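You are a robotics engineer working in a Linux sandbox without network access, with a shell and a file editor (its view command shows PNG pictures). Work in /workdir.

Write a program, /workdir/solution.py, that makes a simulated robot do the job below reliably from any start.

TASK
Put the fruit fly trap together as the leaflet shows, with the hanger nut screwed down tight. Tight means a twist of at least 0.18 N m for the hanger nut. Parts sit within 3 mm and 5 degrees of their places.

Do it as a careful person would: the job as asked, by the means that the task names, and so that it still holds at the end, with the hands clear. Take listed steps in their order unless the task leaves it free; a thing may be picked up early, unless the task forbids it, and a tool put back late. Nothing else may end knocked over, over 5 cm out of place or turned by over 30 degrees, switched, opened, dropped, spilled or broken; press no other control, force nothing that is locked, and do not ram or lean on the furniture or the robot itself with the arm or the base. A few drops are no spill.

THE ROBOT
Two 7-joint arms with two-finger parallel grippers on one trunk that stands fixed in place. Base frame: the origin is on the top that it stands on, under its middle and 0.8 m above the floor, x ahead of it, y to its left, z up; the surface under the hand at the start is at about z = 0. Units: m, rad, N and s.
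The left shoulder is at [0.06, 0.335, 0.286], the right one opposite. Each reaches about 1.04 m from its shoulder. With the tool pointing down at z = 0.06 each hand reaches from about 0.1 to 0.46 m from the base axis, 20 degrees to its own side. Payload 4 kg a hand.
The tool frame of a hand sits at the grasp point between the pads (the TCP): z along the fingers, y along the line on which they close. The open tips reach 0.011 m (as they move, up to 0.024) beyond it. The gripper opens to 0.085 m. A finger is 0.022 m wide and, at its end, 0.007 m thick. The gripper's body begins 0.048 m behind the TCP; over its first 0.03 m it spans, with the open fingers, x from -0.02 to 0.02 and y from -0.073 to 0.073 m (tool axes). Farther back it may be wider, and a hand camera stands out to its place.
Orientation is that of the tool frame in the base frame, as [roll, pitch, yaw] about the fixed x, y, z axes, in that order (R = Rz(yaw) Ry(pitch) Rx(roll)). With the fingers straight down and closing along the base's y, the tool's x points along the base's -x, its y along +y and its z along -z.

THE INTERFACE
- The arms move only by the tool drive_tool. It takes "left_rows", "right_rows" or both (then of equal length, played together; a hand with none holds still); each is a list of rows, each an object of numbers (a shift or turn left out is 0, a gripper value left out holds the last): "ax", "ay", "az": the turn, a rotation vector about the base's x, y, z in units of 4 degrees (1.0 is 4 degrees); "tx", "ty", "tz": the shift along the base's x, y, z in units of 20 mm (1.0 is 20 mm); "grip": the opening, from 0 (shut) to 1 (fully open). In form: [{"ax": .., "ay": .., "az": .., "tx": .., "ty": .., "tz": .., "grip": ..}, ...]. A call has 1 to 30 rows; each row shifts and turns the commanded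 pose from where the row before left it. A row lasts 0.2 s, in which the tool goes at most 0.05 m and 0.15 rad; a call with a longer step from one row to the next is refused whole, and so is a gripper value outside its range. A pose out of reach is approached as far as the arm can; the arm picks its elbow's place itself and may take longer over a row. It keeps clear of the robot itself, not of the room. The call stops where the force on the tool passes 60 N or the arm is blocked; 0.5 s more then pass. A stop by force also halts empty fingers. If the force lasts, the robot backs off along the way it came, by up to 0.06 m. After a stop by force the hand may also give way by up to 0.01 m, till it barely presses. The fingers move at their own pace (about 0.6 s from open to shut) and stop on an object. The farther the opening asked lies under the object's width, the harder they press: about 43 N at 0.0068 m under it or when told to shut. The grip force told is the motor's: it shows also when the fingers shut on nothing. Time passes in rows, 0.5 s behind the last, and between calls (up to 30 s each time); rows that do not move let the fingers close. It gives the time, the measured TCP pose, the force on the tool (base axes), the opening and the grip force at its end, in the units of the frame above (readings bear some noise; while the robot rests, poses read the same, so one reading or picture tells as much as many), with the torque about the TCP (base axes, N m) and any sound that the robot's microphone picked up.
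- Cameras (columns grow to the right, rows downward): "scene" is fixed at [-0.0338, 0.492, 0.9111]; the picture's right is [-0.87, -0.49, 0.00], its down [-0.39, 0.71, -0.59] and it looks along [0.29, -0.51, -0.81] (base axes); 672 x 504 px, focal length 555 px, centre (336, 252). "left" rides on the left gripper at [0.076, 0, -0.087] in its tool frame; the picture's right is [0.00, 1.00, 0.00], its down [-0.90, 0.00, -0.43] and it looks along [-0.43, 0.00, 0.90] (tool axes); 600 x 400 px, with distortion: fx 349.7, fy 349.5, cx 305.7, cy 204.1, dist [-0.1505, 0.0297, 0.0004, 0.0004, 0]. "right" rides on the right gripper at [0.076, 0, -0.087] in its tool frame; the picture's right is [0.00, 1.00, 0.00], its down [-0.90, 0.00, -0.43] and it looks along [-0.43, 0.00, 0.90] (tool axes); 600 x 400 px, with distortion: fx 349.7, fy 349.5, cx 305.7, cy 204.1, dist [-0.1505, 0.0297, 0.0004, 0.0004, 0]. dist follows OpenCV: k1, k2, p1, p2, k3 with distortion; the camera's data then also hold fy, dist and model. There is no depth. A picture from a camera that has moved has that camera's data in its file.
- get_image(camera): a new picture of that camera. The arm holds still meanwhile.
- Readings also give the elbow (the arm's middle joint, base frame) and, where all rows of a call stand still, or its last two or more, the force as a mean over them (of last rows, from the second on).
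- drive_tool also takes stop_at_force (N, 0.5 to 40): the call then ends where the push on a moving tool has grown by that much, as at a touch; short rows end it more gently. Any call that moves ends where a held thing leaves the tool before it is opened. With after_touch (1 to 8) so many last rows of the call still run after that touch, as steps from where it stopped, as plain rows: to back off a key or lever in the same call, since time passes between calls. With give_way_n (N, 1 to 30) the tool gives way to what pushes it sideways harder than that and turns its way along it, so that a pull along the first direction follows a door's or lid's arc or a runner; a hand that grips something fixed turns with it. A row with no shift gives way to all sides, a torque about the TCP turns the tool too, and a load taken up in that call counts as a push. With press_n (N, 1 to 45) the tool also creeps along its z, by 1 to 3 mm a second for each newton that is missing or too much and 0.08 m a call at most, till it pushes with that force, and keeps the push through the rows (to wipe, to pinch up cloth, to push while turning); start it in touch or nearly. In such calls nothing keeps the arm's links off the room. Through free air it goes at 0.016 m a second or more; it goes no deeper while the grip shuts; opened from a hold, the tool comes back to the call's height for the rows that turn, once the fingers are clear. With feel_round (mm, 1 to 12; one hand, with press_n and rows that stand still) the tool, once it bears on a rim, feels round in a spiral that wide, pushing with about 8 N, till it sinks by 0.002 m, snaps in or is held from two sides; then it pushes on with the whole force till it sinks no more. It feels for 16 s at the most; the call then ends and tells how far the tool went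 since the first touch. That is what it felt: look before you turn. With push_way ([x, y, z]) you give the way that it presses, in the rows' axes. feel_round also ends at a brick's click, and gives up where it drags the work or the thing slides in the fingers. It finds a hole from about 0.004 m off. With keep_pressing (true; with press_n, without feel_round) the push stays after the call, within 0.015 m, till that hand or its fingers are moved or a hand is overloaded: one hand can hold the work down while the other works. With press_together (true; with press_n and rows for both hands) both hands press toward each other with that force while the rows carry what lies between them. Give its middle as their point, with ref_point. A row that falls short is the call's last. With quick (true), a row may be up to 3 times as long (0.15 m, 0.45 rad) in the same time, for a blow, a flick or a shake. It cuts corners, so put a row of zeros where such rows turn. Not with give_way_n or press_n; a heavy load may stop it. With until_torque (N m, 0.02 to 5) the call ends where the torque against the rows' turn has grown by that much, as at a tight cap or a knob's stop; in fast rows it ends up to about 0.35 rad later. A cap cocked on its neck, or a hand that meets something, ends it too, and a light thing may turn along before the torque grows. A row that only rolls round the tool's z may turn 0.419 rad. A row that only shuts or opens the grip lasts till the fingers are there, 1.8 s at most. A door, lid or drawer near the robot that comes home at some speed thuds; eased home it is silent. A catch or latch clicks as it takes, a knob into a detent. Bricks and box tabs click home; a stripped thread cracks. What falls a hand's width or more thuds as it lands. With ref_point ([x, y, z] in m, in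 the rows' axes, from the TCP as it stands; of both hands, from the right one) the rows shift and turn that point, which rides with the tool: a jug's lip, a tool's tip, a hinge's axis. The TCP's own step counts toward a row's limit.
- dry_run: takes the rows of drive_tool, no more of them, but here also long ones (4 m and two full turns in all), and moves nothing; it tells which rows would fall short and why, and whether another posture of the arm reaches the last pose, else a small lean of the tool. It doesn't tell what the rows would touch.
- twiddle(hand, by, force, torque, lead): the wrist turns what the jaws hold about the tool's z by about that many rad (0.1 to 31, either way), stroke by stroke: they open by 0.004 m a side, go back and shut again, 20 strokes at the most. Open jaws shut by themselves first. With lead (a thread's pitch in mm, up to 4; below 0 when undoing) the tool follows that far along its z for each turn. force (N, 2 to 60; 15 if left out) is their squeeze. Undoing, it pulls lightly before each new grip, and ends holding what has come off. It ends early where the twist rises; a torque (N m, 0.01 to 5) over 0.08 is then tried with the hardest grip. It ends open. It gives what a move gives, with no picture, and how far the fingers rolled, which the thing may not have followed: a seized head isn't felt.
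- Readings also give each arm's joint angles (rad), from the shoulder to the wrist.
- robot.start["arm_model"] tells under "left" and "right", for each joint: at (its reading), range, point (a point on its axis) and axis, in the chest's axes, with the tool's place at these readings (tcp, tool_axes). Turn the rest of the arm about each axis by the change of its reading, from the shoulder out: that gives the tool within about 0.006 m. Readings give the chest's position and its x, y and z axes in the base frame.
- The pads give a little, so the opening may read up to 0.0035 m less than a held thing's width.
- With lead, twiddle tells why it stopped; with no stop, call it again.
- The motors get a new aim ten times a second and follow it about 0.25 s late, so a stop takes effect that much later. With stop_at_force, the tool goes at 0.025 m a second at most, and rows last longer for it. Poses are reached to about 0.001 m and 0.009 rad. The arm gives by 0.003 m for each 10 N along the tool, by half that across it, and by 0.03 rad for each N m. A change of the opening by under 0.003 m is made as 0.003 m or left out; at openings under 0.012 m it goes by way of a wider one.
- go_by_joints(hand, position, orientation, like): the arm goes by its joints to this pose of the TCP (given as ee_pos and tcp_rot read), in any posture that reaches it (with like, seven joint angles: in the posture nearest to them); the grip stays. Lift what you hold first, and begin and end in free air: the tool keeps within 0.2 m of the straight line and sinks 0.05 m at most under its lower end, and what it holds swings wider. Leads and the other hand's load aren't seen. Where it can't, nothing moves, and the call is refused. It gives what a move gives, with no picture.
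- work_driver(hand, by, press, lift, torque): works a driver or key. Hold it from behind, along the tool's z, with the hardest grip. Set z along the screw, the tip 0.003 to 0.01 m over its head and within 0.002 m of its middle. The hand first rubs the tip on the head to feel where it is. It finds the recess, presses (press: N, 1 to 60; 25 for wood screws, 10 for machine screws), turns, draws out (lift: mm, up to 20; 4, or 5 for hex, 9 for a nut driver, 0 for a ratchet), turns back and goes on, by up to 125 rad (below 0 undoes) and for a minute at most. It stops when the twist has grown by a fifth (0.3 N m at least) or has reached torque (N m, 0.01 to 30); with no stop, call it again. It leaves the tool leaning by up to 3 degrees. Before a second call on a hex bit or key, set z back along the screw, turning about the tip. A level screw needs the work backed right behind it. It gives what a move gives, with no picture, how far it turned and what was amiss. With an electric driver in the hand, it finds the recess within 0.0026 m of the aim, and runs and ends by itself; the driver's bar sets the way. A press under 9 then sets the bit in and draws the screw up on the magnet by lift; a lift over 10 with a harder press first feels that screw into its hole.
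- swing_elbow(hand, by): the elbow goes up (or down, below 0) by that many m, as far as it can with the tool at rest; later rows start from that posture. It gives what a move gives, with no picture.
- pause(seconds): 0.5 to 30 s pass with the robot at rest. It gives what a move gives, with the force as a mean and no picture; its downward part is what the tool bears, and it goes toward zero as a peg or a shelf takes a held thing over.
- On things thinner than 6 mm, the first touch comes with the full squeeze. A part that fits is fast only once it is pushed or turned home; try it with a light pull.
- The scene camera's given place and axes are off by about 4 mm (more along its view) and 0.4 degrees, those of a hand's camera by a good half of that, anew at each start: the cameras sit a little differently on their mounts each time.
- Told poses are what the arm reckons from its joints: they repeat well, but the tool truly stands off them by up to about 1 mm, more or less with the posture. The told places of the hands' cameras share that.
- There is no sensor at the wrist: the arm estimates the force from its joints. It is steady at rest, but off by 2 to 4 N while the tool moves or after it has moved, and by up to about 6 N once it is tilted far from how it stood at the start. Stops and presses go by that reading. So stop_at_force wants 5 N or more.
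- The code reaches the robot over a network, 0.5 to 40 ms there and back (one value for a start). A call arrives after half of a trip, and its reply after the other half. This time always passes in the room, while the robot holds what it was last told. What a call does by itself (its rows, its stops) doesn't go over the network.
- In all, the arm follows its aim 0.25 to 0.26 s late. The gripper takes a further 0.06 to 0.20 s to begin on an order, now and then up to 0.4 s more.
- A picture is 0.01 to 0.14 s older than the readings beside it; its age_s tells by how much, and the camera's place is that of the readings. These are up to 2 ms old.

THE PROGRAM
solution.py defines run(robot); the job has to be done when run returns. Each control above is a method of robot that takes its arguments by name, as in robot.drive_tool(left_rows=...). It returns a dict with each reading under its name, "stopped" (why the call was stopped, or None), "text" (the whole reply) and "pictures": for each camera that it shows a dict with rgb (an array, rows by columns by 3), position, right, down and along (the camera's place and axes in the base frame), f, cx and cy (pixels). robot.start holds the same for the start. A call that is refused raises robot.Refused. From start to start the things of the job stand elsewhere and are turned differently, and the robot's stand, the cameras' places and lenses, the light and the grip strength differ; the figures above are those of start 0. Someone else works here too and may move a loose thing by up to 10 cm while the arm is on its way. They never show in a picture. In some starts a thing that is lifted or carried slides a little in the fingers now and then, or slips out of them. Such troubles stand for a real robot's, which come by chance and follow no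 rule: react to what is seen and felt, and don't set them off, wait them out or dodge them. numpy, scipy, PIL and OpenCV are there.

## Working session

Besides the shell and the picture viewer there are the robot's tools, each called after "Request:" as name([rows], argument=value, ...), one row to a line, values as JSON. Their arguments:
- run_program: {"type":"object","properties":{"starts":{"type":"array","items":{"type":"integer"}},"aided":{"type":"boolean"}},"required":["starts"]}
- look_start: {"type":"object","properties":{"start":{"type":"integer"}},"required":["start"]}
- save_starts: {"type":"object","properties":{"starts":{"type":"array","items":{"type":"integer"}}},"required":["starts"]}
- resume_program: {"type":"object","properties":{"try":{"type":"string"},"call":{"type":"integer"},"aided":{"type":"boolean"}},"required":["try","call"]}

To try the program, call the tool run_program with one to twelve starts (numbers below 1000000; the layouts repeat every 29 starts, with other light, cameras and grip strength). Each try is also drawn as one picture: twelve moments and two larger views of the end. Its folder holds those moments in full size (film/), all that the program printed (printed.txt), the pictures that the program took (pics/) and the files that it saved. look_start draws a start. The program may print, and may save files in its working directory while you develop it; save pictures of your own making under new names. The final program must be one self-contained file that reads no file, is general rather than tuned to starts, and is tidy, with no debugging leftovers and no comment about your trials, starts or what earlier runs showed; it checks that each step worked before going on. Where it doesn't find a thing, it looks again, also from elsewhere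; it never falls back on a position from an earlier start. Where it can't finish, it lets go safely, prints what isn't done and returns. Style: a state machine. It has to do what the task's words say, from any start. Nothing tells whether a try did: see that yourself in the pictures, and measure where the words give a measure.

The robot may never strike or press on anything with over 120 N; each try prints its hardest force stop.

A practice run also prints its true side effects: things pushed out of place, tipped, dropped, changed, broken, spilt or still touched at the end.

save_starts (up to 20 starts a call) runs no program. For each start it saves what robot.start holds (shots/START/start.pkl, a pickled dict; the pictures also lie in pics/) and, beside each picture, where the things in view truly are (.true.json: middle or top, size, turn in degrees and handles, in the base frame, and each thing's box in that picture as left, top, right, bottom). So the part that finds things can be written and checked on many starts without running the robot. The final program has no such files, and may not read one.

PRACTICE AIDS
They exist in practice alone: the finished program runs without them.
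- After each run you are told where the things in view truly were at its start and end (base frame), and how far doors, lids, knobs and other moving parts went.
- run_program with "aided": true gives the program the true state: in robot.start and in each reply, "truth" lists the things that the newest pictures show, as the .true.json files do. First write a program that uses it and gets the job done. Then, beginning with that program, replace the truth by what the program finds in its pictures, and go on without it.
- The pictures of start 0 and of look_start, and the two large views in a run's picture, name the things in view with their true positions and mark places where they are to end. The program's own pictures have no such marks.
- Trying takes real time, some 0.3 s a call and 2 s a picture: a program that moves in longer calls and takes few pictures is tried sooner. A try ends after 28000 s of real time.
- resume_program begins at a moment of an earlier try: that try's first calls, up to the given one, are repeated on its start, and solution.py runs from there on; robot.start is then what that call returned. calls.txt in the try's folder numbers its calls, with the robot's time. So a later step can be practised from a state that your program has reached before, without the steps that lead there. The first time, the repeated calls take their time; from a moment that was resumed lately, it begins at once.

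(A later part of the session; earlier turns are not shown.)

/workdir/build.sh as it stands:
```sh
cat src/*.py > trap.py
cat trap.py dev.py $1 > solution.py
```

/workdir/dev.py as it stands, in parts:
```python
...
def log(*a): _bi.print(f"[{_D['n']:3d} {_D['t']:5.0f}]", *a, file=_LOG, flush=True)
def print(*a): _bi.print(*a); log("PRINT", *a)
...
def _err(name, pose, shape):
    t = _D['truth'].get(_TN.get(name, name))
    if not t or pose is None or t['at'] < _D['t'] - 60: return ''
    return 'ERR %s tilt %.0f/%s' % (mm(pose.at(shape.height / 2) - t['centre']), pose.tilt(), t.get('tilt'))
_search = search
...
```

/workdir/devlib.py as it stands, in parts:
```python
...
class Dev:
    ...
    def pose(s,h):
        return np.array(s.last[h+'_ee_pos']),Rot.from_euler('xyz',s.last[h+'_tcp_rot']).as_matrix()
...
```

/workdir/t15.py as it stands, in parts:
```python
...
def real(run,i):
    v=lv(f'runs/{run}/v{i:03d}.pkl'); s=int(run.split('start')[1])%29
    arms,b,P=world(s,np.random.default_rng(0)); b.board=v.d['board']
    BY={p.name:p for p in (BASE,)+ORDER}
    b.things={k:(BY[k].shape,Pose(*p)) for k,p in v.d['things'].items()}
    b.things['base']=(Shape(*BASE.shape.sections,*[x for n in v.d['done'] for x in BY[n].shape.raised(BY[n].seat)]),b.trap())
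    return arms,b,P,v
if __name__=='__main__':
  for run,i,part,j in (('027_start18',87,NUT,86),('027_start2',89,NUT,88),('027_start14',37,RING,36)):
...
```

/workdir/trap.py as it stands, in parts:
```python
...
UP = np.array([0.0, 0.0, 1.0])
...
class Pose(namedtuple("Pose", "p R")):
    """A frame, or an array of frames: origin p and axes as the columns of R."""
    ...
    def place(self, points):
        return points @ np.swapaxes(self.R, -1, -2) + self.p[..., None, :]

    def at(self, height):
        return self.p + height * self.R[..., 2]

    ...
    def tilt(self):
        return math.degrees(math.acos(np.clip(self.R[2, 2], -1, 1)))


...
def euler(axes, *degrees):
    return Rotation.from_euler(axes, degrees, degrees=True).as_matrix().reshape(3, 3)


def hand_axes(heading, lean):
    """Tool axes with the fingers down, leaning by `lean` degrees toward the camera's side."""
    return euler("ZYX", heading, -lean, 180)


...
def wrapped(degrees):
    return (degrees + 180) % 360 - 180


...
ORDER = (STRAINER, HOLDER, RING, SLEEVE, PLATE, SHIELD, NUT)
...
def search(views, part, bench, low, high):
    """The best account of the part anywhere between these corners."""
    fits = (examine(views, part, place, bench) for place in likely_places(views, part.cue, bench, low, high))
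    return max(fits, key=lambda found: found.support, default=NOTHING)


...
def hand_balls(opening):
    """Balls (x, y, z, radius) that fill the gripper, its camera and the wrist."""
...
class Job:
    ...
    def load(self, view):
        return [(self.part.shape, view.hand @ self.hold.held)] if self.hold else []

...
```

Request:
run_program(starts=[7], aided=true)

```text
start 7: the program ran to its end; ended at 25 s after 329 calls; force stops 0; side effects: none; picture: runs/029_start7/film.png
truly, at the start (base frame, m): strainer disc middle [0.285, -0.195, 0.027], turned -90.0 degrees; lure holder middle [0.181, -0.306, 0.021], turned -95.0 degrees; lure ring middle [0.243, -0.288, 0.031], turned -90.0 degrees; trap sleeve middle [0.295, 0.193, 0.049], turned -4.0 degrees; entry plate middle [0.285, -0.075, 0.031], turned -90.0 degrees; rain shield middle [0.295, 0.318, 0.033], turned -90.0 degrees; trap leaflet middle [0.483, 0.274, 0.167], turned -91.0 degrees; sack top middle [0.704, -0.195, 0.332]; pouch top middle [0.519, -0.057, 0.127]; worm castings sack middle [0.643, -0.171, 0.106], turned -125.0 degrees; mycorrhizae pouch middle [0.459, -0.022, 0.054], turned -121.0 degrees; trap leaflet stand middle [0.478, 0.275, 0.017], turned -90.0 degrees; trap base middle [0.285, 0.055, 0.094], turned -90.0 degrees; potting scoop middle [0.335, -0.42, 0.021], turned -28.0 degrees; trap work board middle [0.285, 0.055, 0.008], turned -90.0 degrees; measuring jug middle [0.5, -0.61, 0.073], turned -130.0 degrees
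truly, at the end (base frame, m): strainer disc middle [0.285, -0.195, 0.027], turned -90.0 degrees; lure holder middle [0.181, -0.306, 0.021], turned -95.0 degrees; lure ring middle [0.243, -0.288, 0.031], turned -90.0 degrees; trap sleeve middle [0.295, 0.193, 0.049], turned -4.0 degrees; entry plate middle [0.285, -0.075, 0.031], turned -90.0 degrees; rain shield middle [0.295, 0.318, 0.033], turned -90.0 degrees; pouch top middle [0.519, -0.057, 0.127]; mycorrhizae pouch middle [0.459, -0.022, 0.054], turned -121.0 degrees; potting scoop middle [0.335, -0.42, 0.021], turned -28.0 degrees; trap base middle [0.285, 0.055, 0.094], turned -90.0 degrees; trap work board middle [0.285, 0.055, 0.008], turned -90.0 degrees; small spray bottle middle [0.27, -0.885, 0.112], turned 110.0 degrees; ball of twine middle [0.29, -0.73, 0.035], turned -90.0 degrees; worm castings sack middle [0.643, -0.171, 0.106], turned -125.0 degrees; sack top middle [0.704, -0.195, 0.332]; plant label middle [0.27, -0.565, 0.001], turned -75.0 degrees
DEV LIMIT
```

```bash
cd /workdir && export OMP_NUM_THREADS=1 && cat > t16.py <<'E'
from t8 import *
import re,collections
D=pickle.load(open('runs/029_start7/probes.pkl','rb')); rows=[]; why=collections.Counter()
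for d in D:
    m=re.search(r'\(row (\d+): (.*?); short by ([\d.]+) m and ([\d.]+) rad; (.*)\)',d['text'])
    if not m: why[d['text'][:50]]+=1; continue
    k=int(m.group(1)); why[m.group(2)[:40]+('/first' if k<=2 else '')]+=1
    if k<=2 or 'meet' not in m.group(2): continue
    dist=0.26-(k-1)*0.22/29+float(m.group(3)); u=euler('z',d['bearing'])[:,0]
    h=Pose(d['post']+dist*u+d['z']*UP,hand_axes(d['heading'],d['lean'])); balls=hand_balls(d['opening']); c=h.place(balls[:,:3])
    g=np.linalg.norm(c[:,:2]-d['post'][:2],axis=1)-balls[:,3]
    grp=np.where(balls[:,2]>-.025,0,np.where(balls[:,0]>.04,2,np.where(balls[:,2]>-.08,1,3)))
    rows.append((d['post'][1]!=0,d['z'],d['opening'],d['bearing'],wrapped(d['heading']-d['bearing']),d['lean'],dist,[g[grp==i].min() for i in range(4)],m.group(2)[-12:],m.group(5)[:12],h,d))
print(why); pickle.dump([(r[0],tuple(r[10]),r[2],r[8],r[9]) for r in rows],open('bounds.pkl','wb'))
for r in sorted(rows,key=lambda r:(r[0],r[1],-min(r[7]))):
    if r[0] and r[1]>.1 and min(r[7])<.07: continue
    print('post' if r[0] else 'mast','z%.2f o%.0f b%4.0f rel%5.0f l%4.0f d%.0f'%(r[1],r[2]*1e3,*r[3:6],r[6]*1e3),'tip/body/cam/wrist',(np.array(r[7])*1e3).round().astype(int),r[8],r[9])
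E
python3 t16.py | head -190
```

```text
Counter({"the arm would meet the robot's body": 138, 'the arm would meet the other arm': 77, 'joint 4 at its end (1 is at the shoulder/first': 37, 'the arm would meet the other arm/first': 17, 'every row is in reach': 15, 'joint 6 at its end (1 is at the shoulder/first': 11, "the arm would meet the robot's body/first": 9, 'joint 4 at its end (1 is at the shoulder': 7, 'joint 6 at its end (1 is at the shoulder': 5, 'joint 4, 6 at its end (1 is at the shoul/first': 4})
mast z0.03 o85 b -17 rel -129 l  50 d100 tip/body/cam/wrist [ 58  75  86 130] robot's body no clear pos
mast z0.03 o85 b  18 rel  -28 l -36 d77 tip/body/cam/wrist [ 55  74 160 100] robot's body no clear pos
mast z0.03 o85 b -19 rel   16 l -15 d63 tip/body/cam/wrist [ 55  56 120  53] robot's body no clear pos
mast z0.03 o48 b  10 rel   24 l -12 d73 tip/body/cam/wrist [ 52  57 122  53] robot's body no clear pos
mast z0.03 o48 b  30 rel  -11 l -21 d68 tip/body/cam/wrist [ 51  70 136  69] robot's body no clear pos
mast z0.03 o85 b  -9 rel   32 l -10 d76 tip/body/cam/wrist [ 53  54 120  51] robot's body no clear pos
mast z0.03 o48 b  -9 rel  -25 l -26 d75 tip/body/cam/wrist [ 50  72 147  83] robot's body no clear pos
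mast z0.03 o48 b -27 rel  -18 l -23 d71 tip/body/cam/wrist [ 50  71 140  75] robot's body no clear pos
mast z0.03 o85 b  21 rel   55 l  47 d137 tip/body/cam/wrist [88 49 63 69] robot's body no clear pos
mast z0.03 o85 b -17 rel   97 l  39 d111 tip/body/cam/wrist [58 48 79 99] robot's body no clear pos
mast z0.03 o48 b  21 rel   50 l  55 d130 tip/body/cam/wrist [77 47 51 61] robot's body no clear pos
mast z0.03 o48 b -68 rel  -48 l  42 d125 tip/body/cam/wrist [74 47 46 47] robot's body no clear pos
mast z0.03 o48 b -67 rel  -84 l  39 d110 tip/body/cam/wrist [57 44 69 85] robot's body no clear pos
mast z0.03 o85 b -34 rel   10 l -14 d58 tip/body/cam/wrist [ 56  51 113  44] robot's body no clear pos
mast z0.03 o85 b -35 rel   53 l  -2 d96 tip/body/cam/wrist [ 53  42 104  50] robot's body no clear pos
mast z0.03 o48 b -52 rel  -58 l  16 d106 tip/body/cam/wrist [58 39 68 40] robot's body no clear pos
mast z0.03 o85 b -30 rel   76 l  -4 d111 tip/body/cam/wrist [57 38 98 64] robot's body no clear pos
mast z0.03 o85 b -17 rel   84 l -13 d111 tip/body/cam/wrist [ 57  37 106  70] robot's body no clear pos
mast z0.03 o48 b -30 rel   86 l -18 d100 tip/body/cam/wrist [ 49  36 106  65] robot's body no clear pos
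mast z0.03 o85 b -23 rel -117 l  -8 d107 tip/body/cam/wrist [57 36 50 45] robot's body no clear pos
mast z0.03 o85 b -50 rel  -81 l  34 d113 tip/body/cam/wrist [59 36 65 81] robot's body no clear pos
mast z0.03 o48 b -52 rel   61 l   1 d94 tip/body/cam/wrist [48 36 87 40] robot's body no clear pos
mast z0.03 o85 b  -7 rel  -88 l -17 d110 tip/body/cam/wrist [ 56  35 106  70] robot's body no clear pos
mast z0.03 o85 b  25 rel   54 l  17 d105 tip/body/cam/wrist [59 34 66 35] robot's body no clear pos
mast z0.03 o85 b -43 rel  102 l -32 d113 tip/body/cam/wrist [ 59  34 111  77] robot's body no clear pos
mast z0.03 o48 b  28 rel -107 l -12 d102 tip/body/cam/wrist [51 33 68 48] robot's body no clear pos
mast z0.03 o48 b  20 rel  -84 l -11 d95 tip/body/cam/wrist [43 30 92 53] robot's body no clear pos
mast z0.03 o85 b -13 rel   38 l  43 d129 tip/body/cam/wrist [91 50 41 30] robot's body no clear pos
mast z0.03 o85 b  -8 rel   42 l  29 d109 tip/body/cam/wrist [70 39 48 22] robot's body no clear pos
mast z0.03 o48 b -35 rel   -8 l   2 d74 tip/body/cam/wrist [62 47 99 13] robot's body no clear pos
mast z0.03 o48 b  37 rel  172 l  24 d63 tip/body/cam/wrist [48 70  5 71] robot's body no clear pos
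mast z0.03 o48 b -25 rel  -34 l   9 d84 tip/body/cam/wrist [52 36 76  1] robot's body no clear pos
mast z0.03 o85 b  -4 rel -165 l -23 d156 tip/body/cam/wrist [136  98  18   0] robot's body no clear pos
mast z0.03 o48 b  24 rel -160 l -23 d138 tip/body/cam/wrist [107  78   5  -2] robot's body no clear pos
mast z0.03 o85 b  38 rel   24 l  16 d92 tip/body/cam/wrist [ 70  39  70 -13] robot's body no clear pos
mast z0.03 o48 b -22 rel   -5 l  12 d99 tip/body/cam/wrist [ 84  59  96 -17] robot's body no clear pos
mast z0.03 o85 b  21 rel   -9 l  15 d102 tip/body/cam/wrist [ 92  57  90 -21] robot's body no clear pos
mast z0.03 o48 b -59 rel   -3 l  27 d139 tip/body/cam/wrist [118  81  93 -43] robot's body no clear pos
mast z0.13 o48 b  18 rel   39 l  55 d106 tip/body/cam/wrist [56 22 19 28] robot's body no clear pos
mast z0.13 o48 b -39 rel   46 l -17 d48 tip/body/cam/wrist [ 19  30 100  36] robot's body no clear pos
mast z0.13 o85 b -39 rel  115 l  29 d63 tip/body/cam/wrist [17 27 25 61] robot's body no clear pos
mast z0.13 o85 b  17 rel   60 l  57 d101 tip/body/cam/wrist [50 12 56 59] robot's body no clear pos
mast z0.13 o48 b  17 rel  -71 l -16 d54 tip/body/cam/wrist [12 11 90 30] robot's body no clear pos
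mast z0.13 o48 b  16 rel   54 l  52 d93 tip/body/cam/wrist [39 11 35 43] robot's body no clear pos
mast z0.13 o48 b -28 rel  114 l   3 d61 tip/body/cam/wrist [17  8 13 15] robot's body no clear pos
mast z0.13 o85 b -28 rel   84 l  29 d79 tip/body/cam/wrist [25  7 32 52] robot's body no clear pos
mast z0.13 o85 b  -3 rel -122 l -27 d80 tip/body/cam/wrist [33  3 63 25] robot's body no clear pos
mast z0.13 o48 b -11 rel   68 l  37 d73 tip/body/cam/wrist [19  0 23 40] robot's body no clear pos
mast z0.13 o48 b   5 rel  -77 l   4 d64 tip/body/cam/wrist [13 -2 45 13] robot's body no clear pos
mast z0.13 o48 b  29 rel  159 l  -0 d84 tip/body/cam/wrist [63 53 -2 32] robot's body no clear pos
mast z0.13 o48 b  36 rel  -15 l  34 d169 tip/body/cam/wrist [137  98  98  -5] robot's body no clear pos
mast z0.13 o48 b -30 rel   -9 l  57 d238 tip/body/cam/wrist [202 147 110  -9] robot's body no clear pos
mast z0.13 o85 b  21 rel -137 l -15 d58 tip/body/cam/wrist [ 29   2  28 -11] robot's body no clear pos
mast z0.13 o48 b -31 rel -144 l  -1 d63 tip/body/cam/wrist [ 36  26 -11   8] robot's body no clear pos
mast z0.13 o85 b  20 rel -139 l -16 d57 tip/body/cam/wrist [ 30   0  29 -13] robot's body no clear pos
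mast z0.13 o48 b  10 rel -172 l  -6 d96 tip/body/cam/wrist [ 81  63 -17  15] robot's body no clear pos
mast z0.13 o48 b   4 rel    4 l  20 d100 tip/body/cam/wrist [ 82  51  74 -39] robot's body no clear pos
mast z0.27 o48 b -55 rel   85 l  31 d60 tip/body/cam/wrist [ 8  3 19 40] robot's body no clear pos
mast z0.27 o85 b -68 rel  -44 l  39 d72 tip/body/cam/wrist [35  0  0 14] robot's body no clear pos
mast z0.27 o85 b -65 rel  141 l -18 d65 tip/body/cam/wrist [36  7 28 -9] robot's body no clear pos
mast z0.27 o85 b  -9 rel   23 l  32 d102 tip/body/cam/wrist [ 79  31  35 -10] robot's body no clear pos
mast z0.27 o85 b  36 rel  -32 l  17 d50 tip/body/cam/wrist [ 34  -5  24 -23] robot's body no clear pos
post z0.03 o85 b  38 rel   -2 l -17 d87 tip/body/cam/wrist [ 85  86 149  81] robot's body no clear pos
post z0.03 o85 b  18 rel -150 l -36 d249 tip/body/cam/wrist [213 173 103  79] he other arm no clear pos
post z0.03 o48 b  52 rel  -10 l -10 d99 tip/body/cam/wrist [ 84  87 148  78] robot's body no clear pos
post z0.03 o85 b  17 rel -144 l -28 d211 tip/body/cam/wrist [172 141  86  77] he other arm no clear pos
post z0.03 o85 b  14 rel  -14 l -17 d88 tip/body/cam/wrist [ 77  82 148  81] robot's body no clear pos
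post z0.03 o85 b  57 rel   19 l -16 d91 tip/body/cam/wrist [ 75  82 148  81] robot's body no clear pos
post z0.03 o48 b  31 rel   -3 l  -9 d99 tip/body/cam/wrist [ 88  88 146  74] robot's body no clear pos
post z0.03 o48 b  49 rel   -8 l  -2 d110 tip/body/cam/wrist [ 97  87 144  67] robot's body no clear pos
post z0.03 o48 b   4 rel  -61 l  15 d133 tip/body/cam/wrist [84 66 95 67] he other arm no clear pos
post z0.03 o85 b  39 rel   19 l  13 d179 tip/body/cam/wrist [156 131 167  66] he other arm no clear pos
post z0.03 o48 b   3 rel   41 l   1 d118 tip/body/cam/wrist [ 83  73 126  64] he other arm no clear pos
post z0.03 o48 b  24 rel  -41 l   0 d114 tip/body/cam/wrist [ 79  71 125  64] he other arm no clear pos
post z0.03 o48 b  35 rel  -73 l  12 d132 tip/body/cam/wrist [81 63 92 77] robot's body no clear pos
post z0.03 o85 b  53 rel -128 l -11 d144 tip/body/cam/wrist [98 77 63 67] he other arm no clear pos
post z0.03 o85 b   7 rel -108 l  64 d113 tip/body/cam/wrist [ 63  67 108 135] robot's body no clear pos
post z0.03 o48 b  38 rel   43 l   8 d141 tip/body/cam/wrist [101  88 128  63] he other arm no clear pos
post z0.03 o48 b  44 rel  129 l -33 d146 tip/body/cam/wrist [96 72 70 63] robot's body no clear pos
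post z0.03 o85 b  69 rel  169 l  64 d68 tip/body/cam/wrist [ 62  89  94 130] robot's body no clear pos
post z0.03 o85 b -19 rel  -86 l  58 d132 tip/body/cam/wrist [ 79  62 104 119] robot's body no clear pos
post z0.03 o48 b  11 rel  -44 l  62 d160 tip/body/cam/wrist [107  74  61  64] robot's body no clear pos
post z0.03 o48 b  57 rel -104 l -24 d131 tip/body/cam/wrist [ 78  60 106  82] robot's body no clear pos
post z0.03 o85 b  61 rel  167 l  49 d67 tip/body/cam/wrist [ 60  83  62 113] robot's body no clear pos
post z0.03 o85 b  15 rel -160 l  61 d74 tip/body/cam/wrist [ 59  86  92 132] robot's body no clear pos
post z0.03 o48 b  56 rel  112 l   7 d118 tip/body/cam/wrist [71 59 60 77] robot's body no clear pos
post z0.03 o48 b  63 rel  115 l  47 d96 tip/body/cam/wrist [ 59  66  72 111] robot's body no clear pos
post z0.03 o85 b  34 rel  -90 l -18 d135 tip/body/cam/wrist [ 82  59 124  94] robot's body no clear pos
post z0.03 o85 b  49 rel -150 l  57 d83 tip/body/cam/wrist [ 59  84  91 134] robot's body no clear pos
post z0.03 o48 b  34 rel -103 l  61 d101 tip/body/cam/wrist [ 59  63  89 117] robot's body no clear pos
post z0.03 o48 b  -3 rel  -57 l  -0 d113 tip/body/cam/wrist [ 70  58 112  64] he other arm no clear pos
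post z0.03 o48 b -18 rel   57 l -34 d94 tip/body/cam/wrist [ 58  64 154  98] robot's body no clear pos
post z0.03 o48 b  78 rel   82 l  -2 d125 tip/body/cam/wrist [73 58 99 76] robot's body no clear pos
post z0.03 o85 b  47 rel  -57 l -39 d103 tip/body/cam/wrist [ 57  67 168 115] robot's body no clear pos
post z0.03 o85 b  24 rel  150 l -14 d170 tip/body/cam/wrist [138 117  57  61] he other arm no clear pos
post z0.03 o48 b  44 rel -134 l   0 d135 tip/body/cam/wrist [96 86 57 85] robot's body no clear pos
post z0.03 o48 b -12 rel -109 l  21 d110 tip/body/cam/wrist [64 57 63 89] robot's body no clear pos
post z0.03 o48 b  42 rel  -17 l  24 d222 tip/body/cam/wrist [191 161 178  57] he other arm no clear pos
post z0.03 o48 b  75 rel  -87 l  21 d124 tip/body/cam/wrist [71 56 74 84] robot's body no clear pos
post z0.03 o48 b  21 rel  -87 l  53 d116 tip/body/cam/wrist [ 65  56  86 104] robot's body no clear pos
post z0.03 o48 b  23 rel  -24 l -24 d80 tip/body/cam/wrist [ 56  74 148  84] robot's body no clear pos
post z0.03 o48 b  72 rel  -80 l -23 d114 tip/body/cam/wrist [ 65  56 133  90] robot's body no clear pos
post z0.03 o48 b  18 rel  -96 l  30 d115 tip/body/cam/wrist [65 56 73 94] robot's body no clear pos
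post z0.03 o48 b   0 rel -124 l  39 d92 tip/body/cam/wrist [ 56  67  60 105] robot's body no clear pos
post z0.03 o85 b  12 rel   16 l -34 d64 tip/body/cam/wrist [ 55  73 149  88] robot's body no clear pos
post z0.03 o48 b  36 rel -124 l  43 d92 tip/body/cam/wrist [ 55  70  65 110] robot's body no clear pos
post z0.03 o85 b  46 rel   22 l -35 d71 tip/body/cam/wrist [ 55  73 155  95] robot's body no clear pos
post z0.03 o48 b  75 rel  130 l  14 d111 tip/body/cam/wrist [74 70 55 88] robot's body no clear pos
post z0.03 o85 b  63 rel  -84 l  14 d132 tip/body/cam/wrist [78 54 86 84] robot's body no clear pos
post z0.03 o48 b  60 rel  155 l -31 d226 tip/body/cam/wrist [188 155  79  54] he other arm no clear pos
post z0.03 o48 b  41 rel   -7 l  26 d238 tip/body/cam/wrist [212 178 192  53] he other arm no clear pos
post z0.03 o85 b  61 rel  139 l   9 d122 tip/body/cam/wrist [86 82 53 91] robot's body no clear pos
post z0.03 o48 b  55 rel  142 l  45 d86 tip/body/cam/wrist [ 52  83  66 118] robot's body no clear pos
post z0.03 o85 b  58 rel  173 l  -9 d171 tip/body/cam/wrist [159 133  52  73] robot's body no clear pos
post z0.03 o48 b  18 rel -126 l  33 d91 tip/body/cam/wrist [55 64 51 96] robot's body no clear pos
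post z0.03 o48 b  80 rel  156 l  49 d79 tip/body/cam/wrist [ 51  92  72 123] robot's body no clear pos
post z0.03 o85 b  30 rel -177 l  46 d60 tip/body/cam/wrist [ 62  83  50 103] robot's body no clear pos
post z0.03 o48 b  34 rel -172 l  42 d71 tip/body/cam/wrist [ 52  90  50 107] robot's body no clear pos
post z0.03 o85 b  78 rel  -39 l  47 d158 tip/body/cam/wrist [117  76  63  50] robot's body no clear pos
post z0.03 o85 b  30 rel  159 l  14 d127 tip/body/cam/wrist [106 111  50 113] robot's body no clear pos
post z0.03 o48 b  39 rel  128 l  31 d91 tip/body/cam/wrist [56 65 49 95] robot's body no clear pos
post z0.03 o85 b  73 rel  154 l  36 d83 tip/body/cam/wrist [ 62  80  48 107] robot's body no clear pos
post z0.03 o85 b  67 rel -156 l  13 d126 tip/body/cam/wrist [102 106  48 109] robot's body no clear pos
post z0.03 o48 b  22 rel  169 l  26 d101 tip/body/cam/wrist [ 81 105  47 112] robot's body no clear pos
post z0.03 o85 b  59 rel -154 l  17 d117 tip/body/cam/wrist [ 93 100  47 108] robot's body no clear pos
post z0.03 o85 b  15 rel  169 l  28 d97 tip/body/cam/wrist [ 86 101  47 111] robot's body no clear pos
post z0.03 o85 b   9 rel  -32 l  48 d175 tip/body/cam/wrist [139  90  73  43] robot's body no clear pos
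post z0.03 o48 b  72 rel  -32 l  53 d167 tip/body/cam/wrist [121  79  57  40] robot's body no clear pos
post z0.03 o85 b  67 rel  -15 l   8 d131 tip/body/cam/wrist [114  91 134  39] he other arm no clear pos
post z0.13 o48 b   9 rel   18 l -14 d96 tip/body/cam/wrist [ 76  83 149  82] he other arm no clear pos
post z0.13 o85 b  11 rel  -28 l  -3 d113 tip/body/cam/wrist [ 88  83 141  72] he other arm no clear pos
post z0.13 o85 b  69 rel  -49 l  57 d161 tip/body/cam/wrist [114  70  72  75] robot's body no clear pos
post z0.27 o48 b  -5 rel  -55 l  54 d163 tip/body/cam/wrist [108  80  84  89] he other arm no clear pos
post z0.27 o85 b   4 rel -108 l  21 d135 tip/body/cam/wrist [ 84  72  88 112] he other arm no clear pos
post z0.27 o48 b   1 rel   62 l -38 d108 tip/body/cam/wrist [ 71  75 167 115] he other arm no clear pos
```

```bash
cd /workdir && export OMP_NUM_THREADS=1 && sh build.sh
cat > t17.py <<'E'
"""held fits: list big changes of the true held pose"""
from vt import *
import re,sys
TN={'sleeve':'trap sleeve'}; BY={p.name:p for p in ORDER}
def cases(pat):
    for f in sorted(glob.glob(f'runs/{pat}/log.txt')):
        ids=sorted({int(i) for i in re.findall(r'fit measure_held \[(\d+)\]',open(f).read())})
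        for i in ids:
            d=pickle.load(open(f.replace('log.txt',f'v{i:03d}.pkl'),'rb')); t=[t for t in d['truth'] or [] if t['name']==TN.get(d['part'],d['part'])]
            if t and d['held']: yield f.replace('log.txt',f'v{i:03d}.pkl'),d,t[0]
if __name__=='__main__':
    for f,d,t in cases(sys.argv[1]):
        p=BY[d['part']]; hand=Pose(*d['hand']); pose=hand@Pose(*d['held']); e=(np.array(t['centre'])-pose.at(p.shape.height/2))*1e3
        if np.linalg.norm(e)>3.5 or abs(t['tilt']-pose.tilt())>3: print(f[5:-4],d['state'],d['part'],'true-prior',e.round(1),'tool',(e@hand.R).round(1),'tilt %.0f/%s'%(pose.tilt(),t['tilt']))
E
python3 t17.py '02[457]_start*'
```

```text
024_start14/v050 set_down lure ring true-prior [-0.6 -1.5 -2.4] tool [-1.2  1.   2.4] tilt 0/179
024_start14/v082 thread entry plate true-prior [ 2.9  0.6 -1.8] tool [-3.2  1.4 -0.1] tilt 0/4
025_start0/v034 align lure holder true-prior [ 0.8  0.2 -4.3] tool [-3.2  0.3  2.9] tilt 0/4
025_start0/v051 align lure ring true-prior [ 0.4  0.1 -0.6] tool [-0.6  0.4  0.3] tilt 0/180
025_start0/v052 thread lure ring true-prior [ 0.7 -0.8  0.8] tool [ 0.   0.2 -1.3] tilt 0/180
025_start0/v093 set_down hanger nut true-prior [-1.  -0.6  4. ] tool [ 3.1  0.5 -2.7] tilt 0/0
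025_start14/v034 align lure holder true-prior [-1.5 -1.2 -3.7] tool [-0.8  0.5  4.1] tilt 0/4
025_start2/v018 align strainer disc true-prior [-2.6  2.2  1.2] tool [ 3.4 -0.3  1.1] tilt 0/1
025_start2/v019 thread strainer disc true-prior [-5.9  6.7 -3.3] tool [5.4 0.6 7.8] tilt 0/1
025_start2/v027 thread strainer disc true-prior [-7.2  2.7 -2.6] tool [4.7 0.7 6.5] tilt 0/1
025_start2/v035 thread strainer disc true-prior [-4.5 -4.6 -1.6] tool [ 4.4 -0.   5. ] tilt 0/1
025_start2/v037 align strainer disc true-prior [-7.3 -1.1 -1.5] tool [5.4 0.8 5.3] tilt 0/6
025_start2/v038 thread strainer disc true-prior [-8.3 -1.5 -0.8] tool [6.3 0.7 5.7] tilt 0/3
025_start2/v039 set_down strainer disc true-prior [-7.3 -1.3 -0.7] tool [5.5 0.6 5. ] tilt 0/7
025_start2/v040 set_down strainer disc true-prior [-7.2 -6.  -0.8] tool [6.6 0.8 6.7] tilt 0/3
025_start2/v045 align strainer disc true-prior [-2.1 -2.6  3.3] tool [-0.7  0.4 -4.6] tilt 0/8
025_start2/v046 thread strainer disc true-prior [2.6 2.6 3.1] tool [ 4.8 -0.1 -0.1] tilt 0/9
025_start2/v048 set_down strainer disc true-prior [0.8 4.  1.8] tool [ 4.2 -0.3  1.2] tilt 0/10
025_start2/v049 set_down strainer disc true-prior [-1.8 -2.6  2.1] tool [ 3.7 -0.5  0.5] tilt 0/12
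025_start2/v054 align strainer disc true-prior [-1.1 -3.4 -0.6] tool [2.5 0.2 2.6] tilt 0/0
025_start2/v055 thread strainer disc true-prior [-1.4 -7.  -1. ] tool [ 5.2 -0.4  4.9] tilt 0/2
025_start2/v057 align strainer disc true-prior [-7.   2.4 -1.9] tool [4.9 0.5 5.8] tilt 0/2
025_start2/v058 thread strainer disc true-prior [-8.6  2.8 -2.1] tool [6.1 0.4 7. ] tilt 0/2
025_start2/v059 set_down strainer disc true-prior [-7.6  2.2 -0.9] tool [5.8 0.1 5.4] tilt 0/1
025_start2/v060 set_down strainer disc true-prior [-7.7 -3.4 -2.2] tool [5.6 0.9 6.6] tilt 0/1
025_start2/v065 set_down strainer disc true-prior [-0.1 -6.8 -1.8] tool [4.5 0.1 5.4] tilt 0/2
025_start27/v081 set_down hanger nut true-prior [ 2.5 -3.   1. ] tool [ 3.8 -0.7 -1. ] tilt 0/1
025_start27/v082 set_down hanger nut true-prior [ 2.3 -2.1 -0.3] tool [ 3.  -0.9  0. ] tilt 0/5
025_start7/v040 thread lure ring true-prior [ 0.7 -1.6  3.1] tool [ 0.4 -0.7 -3.5] tilt 0/2
025_start8/v033 set_down lure holder true-prior [ 0.7  0.2 -4. ] tool [-1.9 -0.6  3.6] tilt 3/2
025_start8/v039 align lure holder true-prior [ 2.1 -1.   0.6] tool [-1.4 -0.4 -1.8] tilt 0/4
025_start8/v060 align sleeve true-prior [-0.8  2.7  0.3] tool [2.6 0.7 0.8] tilt 0/7
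025_start8/v061 thread sleeve true-prior [ 4.8 -3.3  2.3] tool [-4.   2.5 -4. ] tilt 0/7
027_start0/v034 align lure ring true-prior [ 0.  -0.1  1.2] tool [ 0.9 -0.  -0.8] tilt 0/180
027_start0/v035 thread lure ring true-prior [ 0.3 -1.2  1.7] tool [ 0.7 -0.3 -2. ] tilt 0/179
027_start0/v077 thread hanger nut true-prior [ 1.6 -0.8  3.6] tool [ 1.4  1.1 -3.6] tilt 0/0
027_start18/v048 align lure ring true-prior [-0.6 -0.  -1.3] tool [-0.4 -0.3  1.3] tilt 0/6
027_start18/v049 thread lure ring true-prior [1.1 1.2 0.9] tool [ 0.2  1.6 -1. ] tilt 0/5
027_start18/v064 align entry plate true-prior [ 1.2 -0.5 -3.9] tool [-3.4  0.2  2.3] tilt 0/3
027_start2/v034 align lure ring true-prior [-0.5  0.1 -0.2] tool [ 0.  -0.4  0.4] tilt 0/179
027_start2/v035 thread lure ring true-prior [ 0.5 -0.6  0.2] tool [-0.3  0.1 -0.7] tilt 0/176
027_start27/v071 set_down hanger nut true-prior [-1.4  0.8  3.2] tool [ 1.8 -1.1 -2.9] tilt 0/3
027_start3/v050 align entry plate true-prior [ 0.7 -1.3 -3.5] tool [-3.2 -0.4  1.9] tilt 0/1
027_start6/v091 thread hanger nut true-prior [ 0.8 -0.3 -8.3] tool [0.5 0.6 8.3] tilt 0/1
027_start6/v093 align hanger nut true-prior [ -0.9  -2.5 -10.1] tool [-3.1  0.5 10. ] tilt 0/2
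027_start6/v094 set_down hanger nut true-prior [-0.3 -1.8 -8.9] tool [-2.2  0.6  8.8] tilt 2/2
027_start6/v096 align hanger nut true-prior [-4.1 -1.5  2. ] tool [-3.8  1.7 -2.4] tilt 0/0
027_start6/v097 set_down hanger nut true-prior [-4.4 -0.2  3.5] tool [-4.   0.3 -3.9] tilt 2/0
027_start6/v099 align hanger nut true-prior [ 2.1 -3.   1.5] tool [ 3.4  1.4 -1.4] tilt 0/1
027_start6/v101 set_down hanger nut true-prior [3.5 1.3 2.3] tool [ 2.5 -2.9 -2.2] tilt 0/1
027_start8/v081 align rain shield true-prior [ 1.8  1.6 -5.5] tool [-5.2 -0.1  2.9] tilt 0/4
027_start8/v082 thread rain shield true-prior [-0.9  0.8 -4.4] tool [-2.3  1.2  3.7] tilt 0/3
```

```bash
cd /workdir && wc -l src/*.py && cat src/a_geometry.py src/b_shapes.py
```

```text
   90 src/a_geometry.py
  161 src/b_shapes.py
  158 src/c_vision.py
  150 src/d_find.py
  184 src/e_arm.py
  104 src/f_bench.py
  143 src/g_plan.py
  412 src/h_job.py
 1402 total
"""Assembles the fruit fly trap: threads its parts onto the base's rod and screws the nut tight.

The parts are turned bodies, so each is found and measured by fitting the outline of its profile
to the edges in the hand cameras' pictures. Grips and arm postures are chosen by reach and
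clearance. A state machine takes one part after the other and checks every step.
"""
import copy
import math
from collections import namedtuple
from enum import Enum

import cv2
import numpy as np
from scipy.spatial.transform import Rotation

MM = 0.001
OPEN = 0.085
UP = np.array([0.0, 0.0, 1.0])


# ---------------------------------------------------------------- geometry

class Pose(namedtuple("Pose", "p R")):
    """A frame, or an array of frames: origin p and axes as the columns of R."""

    def __matmul__(self, other):
        return Pose(self.p + (self.R @ other.p[..., None])[..., 0], self.R @ other.R)

    def inverse(self):
        back = np.swapaxes(self.R, -1, -2)
        return Pose(-(back @ self.p[..., None])[..., 0], back)

    def place(self, points):
        return points @ np.swapaxes(self.R, -1, -2) + self.p[..., None, :]

    def at(self, height):
        return self.p + height * self.R[..., 2]

    def shifted(self, by):
        return Pose(self.p + by, self.R)

    def pick(self, index):
        return Pose(self.p[index], self.R[index])

    def near(self, other, distance, angle):
        return ((np.linalg.norm(self.p - other.p, axis=-1) < distance)
                & (np.linalg.norm(turn_between(self.R, other.R), axis=-1) < angle))

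    def tilt(self):
        return math.degrees(math.acos(np.clip(self.R[2, 2], -1, 1)))


def stacked(poses):
    return Pose(np.array([pose.p for pose in poses]), np.array([pose.R for pose in poses]))


def unit(v):
    return v / np.maximum(np.linalg.norm(v, axis=-1, keepdims=True), 1e-12)


def turn(vector):
    return Rotation.from_rotvec(vector).as_matrix()


def turn_between(start, end):
    return Rotation.from_matrix(end @ np.swapaxes(start, -1, -2)).as_rotvec()


def euler(axes, *degrees):
    return Rotation.from_euler(axes, degrees, degrees=True).as_matrix().reshape(3, 3)


def hand_axes(heading, lean):
    """Tool axes with the fingers down, leaning by `lean` degrees toward the camera's side."""
    return euler("ZYX", heading, -lean, 180)


def heading_of(axes):
    return math.degrees(math.atan2(axes[0, 1], -axes[1, 1]))


def wrapped(degrees):
    return (degrees + 180) % 360 - 180


def fingertip(opening):
    """How far the fingertips reach beyond the TCP at this opening."""
    return math.sqrt(0.0572 ** 2 - (0.0371 - (OPEN - max(opening, 0.011)) / 2) ** 2) - 0.0326


# ---------------------------------------------------------------- the parts

# How each material differs from the grey surroundings in RGB: not at all where that depends on the light.
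TINTS = {
    "ground": (0, 0, 0), "red": (1, -0.5, -0.5), "green": (-0.2, 0.4, -0.2), "yellow": (0.5, 0.5, -1),
    "purple": (0.15, -0.35, 0.2), "black": (-0.3, -0.3, -0.3), "steel": (0, 0, 0), "grid": (0, 0, 0), "clear": (0, 0, 0),
}
MATERIALS = list(TINTS)
TINT_TABLE = np.array(list(TINTS.values()))

Outline = namedtuple("Outline", "points tangents tints")


class Shape:
    """A turned body, given as (material, polygon of (radius, height) in mm) sections."""

    def __init__(self, *sections, eye=None):
        self.sections, self.eye = sections, eye
        sides = [(*a, *b, MATERIALS.index(material), section) for section, (material, polygon) in enumerate(sections)
                 for a, b in zip(polygon, polygon[1:] + polygon[:1]) if a[0] or b[0]]
        table = np.array(sides, float)
        self.r0, self.z0, self.r1, self.z1 = table[:, :4].T * MM
        self.material = table[:, 4].astype(int)
        self.material[(self.material == MATERIALS.index("grid")) & (self.r0 == self.r1)] = MATERIALS.index("black")
        self.solid = self.material != MATERIALS.index("clear")
        self.slope = np.arctan2(self.z1 - self.z0, self.r1 - self.r0)
        self.radius = self.r0.max()
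        self.height = (eye[0] + eye[1] + eye[2]) * MM if eye else self.z0.max()
        rings = [(r, z, m, s, a) for r, z, m, s in zip(self.r0, self.z0, self.material, table[:, 5]) if r > 0
                 for a in np.linspace(0, 2 * np.pi, int(np.clip(1500 * r, 14, 56)), endpoint=False)]
        r, z, self.ring_material, self.ring_section, angle = np.array(rings).T
        self.ring_points = np.column_stack([r * np.cos(angle), r * np.sin(angle), z])
        self.ring_tangents = np.column_stack([-np.sin(angle), np.cos(angle), 0 * z])

    def raised(self, height):
        return [(material, [(r, z + height / MM) for r, z in polygon]) for material, polygon in self.sections]

    def _hits(self, eye, rays, piercing=False):
        """For each ray, the distance to the first side and that side's index (-1: none); piercing rays pass clear sides."""
        rise = self.z1 - self.z0
        flat = np.abs(rise) < 1e-9
        k = (self.r1 - self.r0) / np.where(flat, 1, rise)
        dx, dy, dz = rays.T[:, :, None]
        r_eye = self.r0 + k * (eye[2] - self.z0)
        a = dx * dx + dy * dy - (k * dz) ** 2
        b = eye[0] * dx + eye[1] * dy - r_eye * k * dz
        c = eye[0] ** 2 + eye[1] ** 2 - r_eye ** 2
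        with np.errstate(invalid="ignore", divide="ignore"):
            root = np.sqrt(b * b - a * c)
            t = np.where(flat, (self.z0 - eye[2]) / dz, [(-b - root) / a, (-b + root) / a])
            share = np.where(flat, (np.hypot(eye[0] + t * dx, eye[1] + t * dy) - self.r0) / (self.r1 - self.r0),
                             (eye[2] + t * dz - self.z0) / rise)
            t = np.where((t > 0) & (share >= 0) & (share <= 1) & (self.solid | ~np.c_[piercing]), t, np.inf).min(0)
        distance = t.min(1)
        return distance, np.where(np.isfinite(distance), t.argmin(1), -1)

    def _flanks(self, eye):
        """Points on the lines along which the cylinders and cones turn away from the eye."""
        found = [np.empty((0, 7))]
        for r0, z0, r1, z1, material in zip(self.r0, self.z0, self.r1, self.z1, self.material):
            if abs(z1 - z0) < 6 * MM:
                continue
            cosine = (r0 + (r1 - r0) * (eye[2] - z0) / (z1 - z0)) / max(math.hypot(*eye[:2]), 1e-9)
            if abs(cosine) < 0.97:
                count = int(min(abs(z1 - z0) / (3 * MM), 16) * math.hypot(*unit(eye)[:2])) + 2
                share = (np.arange(count)[:, None] + 0.5) / count
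                for angle in math.atan2(eye[1], eye[0]) + np.array([-1, 1]) * math.acos(cosine):
                    a, b = (np.array([r * math.cos(angle), r * math.sin(angle), z]) for r, z in ((r0, z0), (r1, z1)))
                    found.append(np.c_[a + share * (b - a), np.tile([*unit(b - a), material], (count, 1))])
        return np.vstack(found)

    def _eye_outline(self, eye):
        """Both edges of the ring that stands on the nut in its x-z plane."""
        height, radius, wire = np.array(self.eye) * MM
        angle = np.radians(np.arange(-30, 211, 12))
        middle = np.column_stack([radius * np.cos(angle), 0 * angle, height + radius * np.sin(angle)])
        along = np.column_stack([-np.sin(angle), 0 * angle, np.cos(angle)])
        side = unit(np.cross(middle - eye, along))
        points, along = np.vstack([middle - wire * side, middle + wire * side]), np.vstack([along, -along])
        distance, behind = self._hits(eye, unit(points - eye))
        gaps = np.linalg.norm(np.cross(middle[None] - eye, unit(points - eye)[:, None]), axis=2).min(1)
        seen = (distance > np.linalg.norm(points - eye, axis=1)) & (gaps > 0.8 * wire)
        tints = np.where(behind[:, None] < 0, TINTS["black"], 0.0)
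        return points[seen], along[seen], tints[seen]

    def outline(self, eye):
        """The edges seen from the eye (in the body's frame), with the change of tint across each."""
        flanks = self._flanks(eye)
        points, tangents = np.vstack([self.ring_points, flanks[:, :3]]), np.vstack([self.ring_tangents, flanks[:, 3:6]])
        clear = np.r_[self.ring_material, flanks[:, 6]] == MATERIALS.index("clear")
        side = 0.2 * MM * unit(np.cross(points - eye, tangents))
        (far_a, a), (far_b, b) = (self._hits(eye, unit(points + s * side - eye), clear) for s in (-1, 1))
        seen = np.maximum(far_a, far_b) > np.linalg.norm(points - eye, axis=1) - MM
        material_a, material_b = (np.where(i < 0, 0, self.material[i]) for i in (a, b))
        alike = (material_a == material_b) & ((a < 0) | (np.abs(np.sin(self.slope[a] - self.slope[b])) < 0.2))
        tints = np.where(clear[:, None], 0.0, TINT_TABLE[material_b] - TINT_TABLE[material_a])
        keep = seen & (clear | ~alike)
        parts = [(points[keep], tangents[keep], tints[keep])] + ([self._eye_outline(eye)] if self.eye else [])
        points, tangents, tints = (np.vstack(column) for column in zip(*parts))
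        return Outline(points, tangents, unit(tints))


def tube(inner, outer, bottom, top):
    return [(inner, bottom), (outer, bottom), (outer, top), (inner, top)]


# A way to hold a part: the hand's lean from the part's axis (degrees), the height on the part and
# the distance from its axis of the point held, how far behind the fingertips that point lies,
# the part's width there, and the opening with which the fingers go round it.
Grip = namedtuple("Grip", "lean height aside depth width opening")

# How a part shows from above: its colour or pattern, at which height and between which radii,
# and the support that its outline needs to be believed where it lies about, and on its seat.
Cue = namedtuple("Cue", "kind level inner outer sure seated")

# seat: the height of its foot above the base's when it is in place.  tilts: how it may come to rest.
# grips: those with which it can go onto the rod.  handling: those with which it can only be moved
# or stood up.  short: how far above its seat the hand stops lowering it.
Part = namedtuple("Part", "name shape seat cue tilts grips handling short two_ended", defaults=((), (), 0.0, False))


def grips(leans, *millimetres):
    return tuple(Grip(lean, *np.array(millimetres) * MM) for lean in leans)


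BASE = Part("base",
            Shape(("red", [(0, 0), (48.9, 0), (48.9, 35.5), (46.3, 35.5), (46.3, 29.5), (42.3, 29.5), (41, 3), (9, 3),
                           (9, 16), (0, 16)]), ("steel", tube(0, 3.7, 16, 157))),
            0.0, Cue("red", 0.025, 0, 0.049, 0.45, 0.27), (0,))
STRAINER = Part("strainer disc",
                Shape(("grid", tube(4.3, 10.3, 0, 24)),
                      *(("grid", tube(r - 1.3, r + 1.3, 0, 2.6)) for r in (16.2, 23.6, 31.1, 38.7))),
                0.016, Cue("rings", 0.002, 0.013, 0.041, 0.3, 0.33), (0, 14),
                grips((37, 46), 21, 0, 10, 20.5, 40), grips((18, 0, -18), 18, 0, 8, 20.5, 40), 0.004)
HOLDER = Part("lure holder",
              Shape(("yellow", [(4.4, 0), (20.7, 0), (20.7, 20), (17.8, 20), (17.8, 2.8), (4.4, 2.8)])),
              0.040, Cue("yellow", 0.012, 0, 0.021, 0.45, 0.35), (0, 35, 90, 145, 180),
              grips((37, 46, 55), 16, 0, 9, 42, 60),
              grips((18, 0, -18, -35, 70, 90, 110), 14, 0, 7, 42, 60) + grips((128, 145, 180, 215), 6, 0, 7, 42, 60))
RING = Part("lure ring", Shape(("purple", [(4.3, 0), (14.2, 0), (15, 0.8), (15, 31.2), (14.2, 32), (4.3, 32)])),
            0.043, Cue("purple", 0.018, 0, 0.017, 0.36, 0.38), (0, 45, 90),
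            grips((37, 46, 55), 27, 0, 8, 29.5, 48), grips((18, 0, -18, -35, 68, 90, -60), 22, 0, 6, 29.5, 48), 0.007, True)
SLEEVE = Part("sleeve", Shape(("clear", tube(41.8, 44.4, 0, 68))),
              0.030, Cue("rings", 0.068, 0.040, 0.046, 0.36, 0.53), (0, 10),
              grips((22,), 58, 43.6, 9, 4.5, 22) + grips((22,), 58, -43.6, 9, 4.5, 22),
              grips((0,), 58, 43.6, 9, 4.5, 22) + grips((0,), 58, -43.6, 9, 4.5, 22), two_ended=True)
PLATE = Part("entry plate",
             Shape(("red", [(4.3, 0), (41, 0), (41, 7.5), (48, 7.5), (48, 9), (12.6, 9), (12.6, 32), (4.3, 32)])),
             0.092, Cue("red", 0.010, 0, 0.048, 0.5, 0.45), (0, 12),
             grips((37, 46), 28, 0, 10, 25, 44), grips((18, 0, -18), 25, 0, 8, 25, 44))
SHIELD = Part("rain shield",
              Shape(("green", [(4.3, 14), (55, 0), (57.8, 0), (57.8, 2.2), (11.6, 16.2), (11.6, 36), (4.3, 36)])),
              0.110, Cue("green", 0.008, 0, 0.058, 0.35, 0.35), (0, 10),
              grips((37, 46), 33, 0, 10, 24.5, 44), grips((18, 0, -18), 31, 0, 8, 24.5, 44))
NUT = Part("hanger nut",
           Shape(("black", [(4, 0), (13.9, 0), (13.9, 16), (12, 17.8), (0, 17.8), (0, 12), (4, 12)]), eye=(26, 8.5, 2.3)),
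           0.146, Cue("dark", 0.014, 0, 0.016, 0.52, 0.4), (0, 90), grips((0,), 27, 0, 8, 4.8, 38),
           grips((55, 64, -26, -35), 14.5, 0, 6, 27.4, 45) + grips((90, 120, 145, -60, -90, -125), 9, 0, 5, 27.4, 45), 0.007)
ORDER = (STRAINER, HOLDER, RING, SLEEVE, PLATE, SHIELD, NUT)
```

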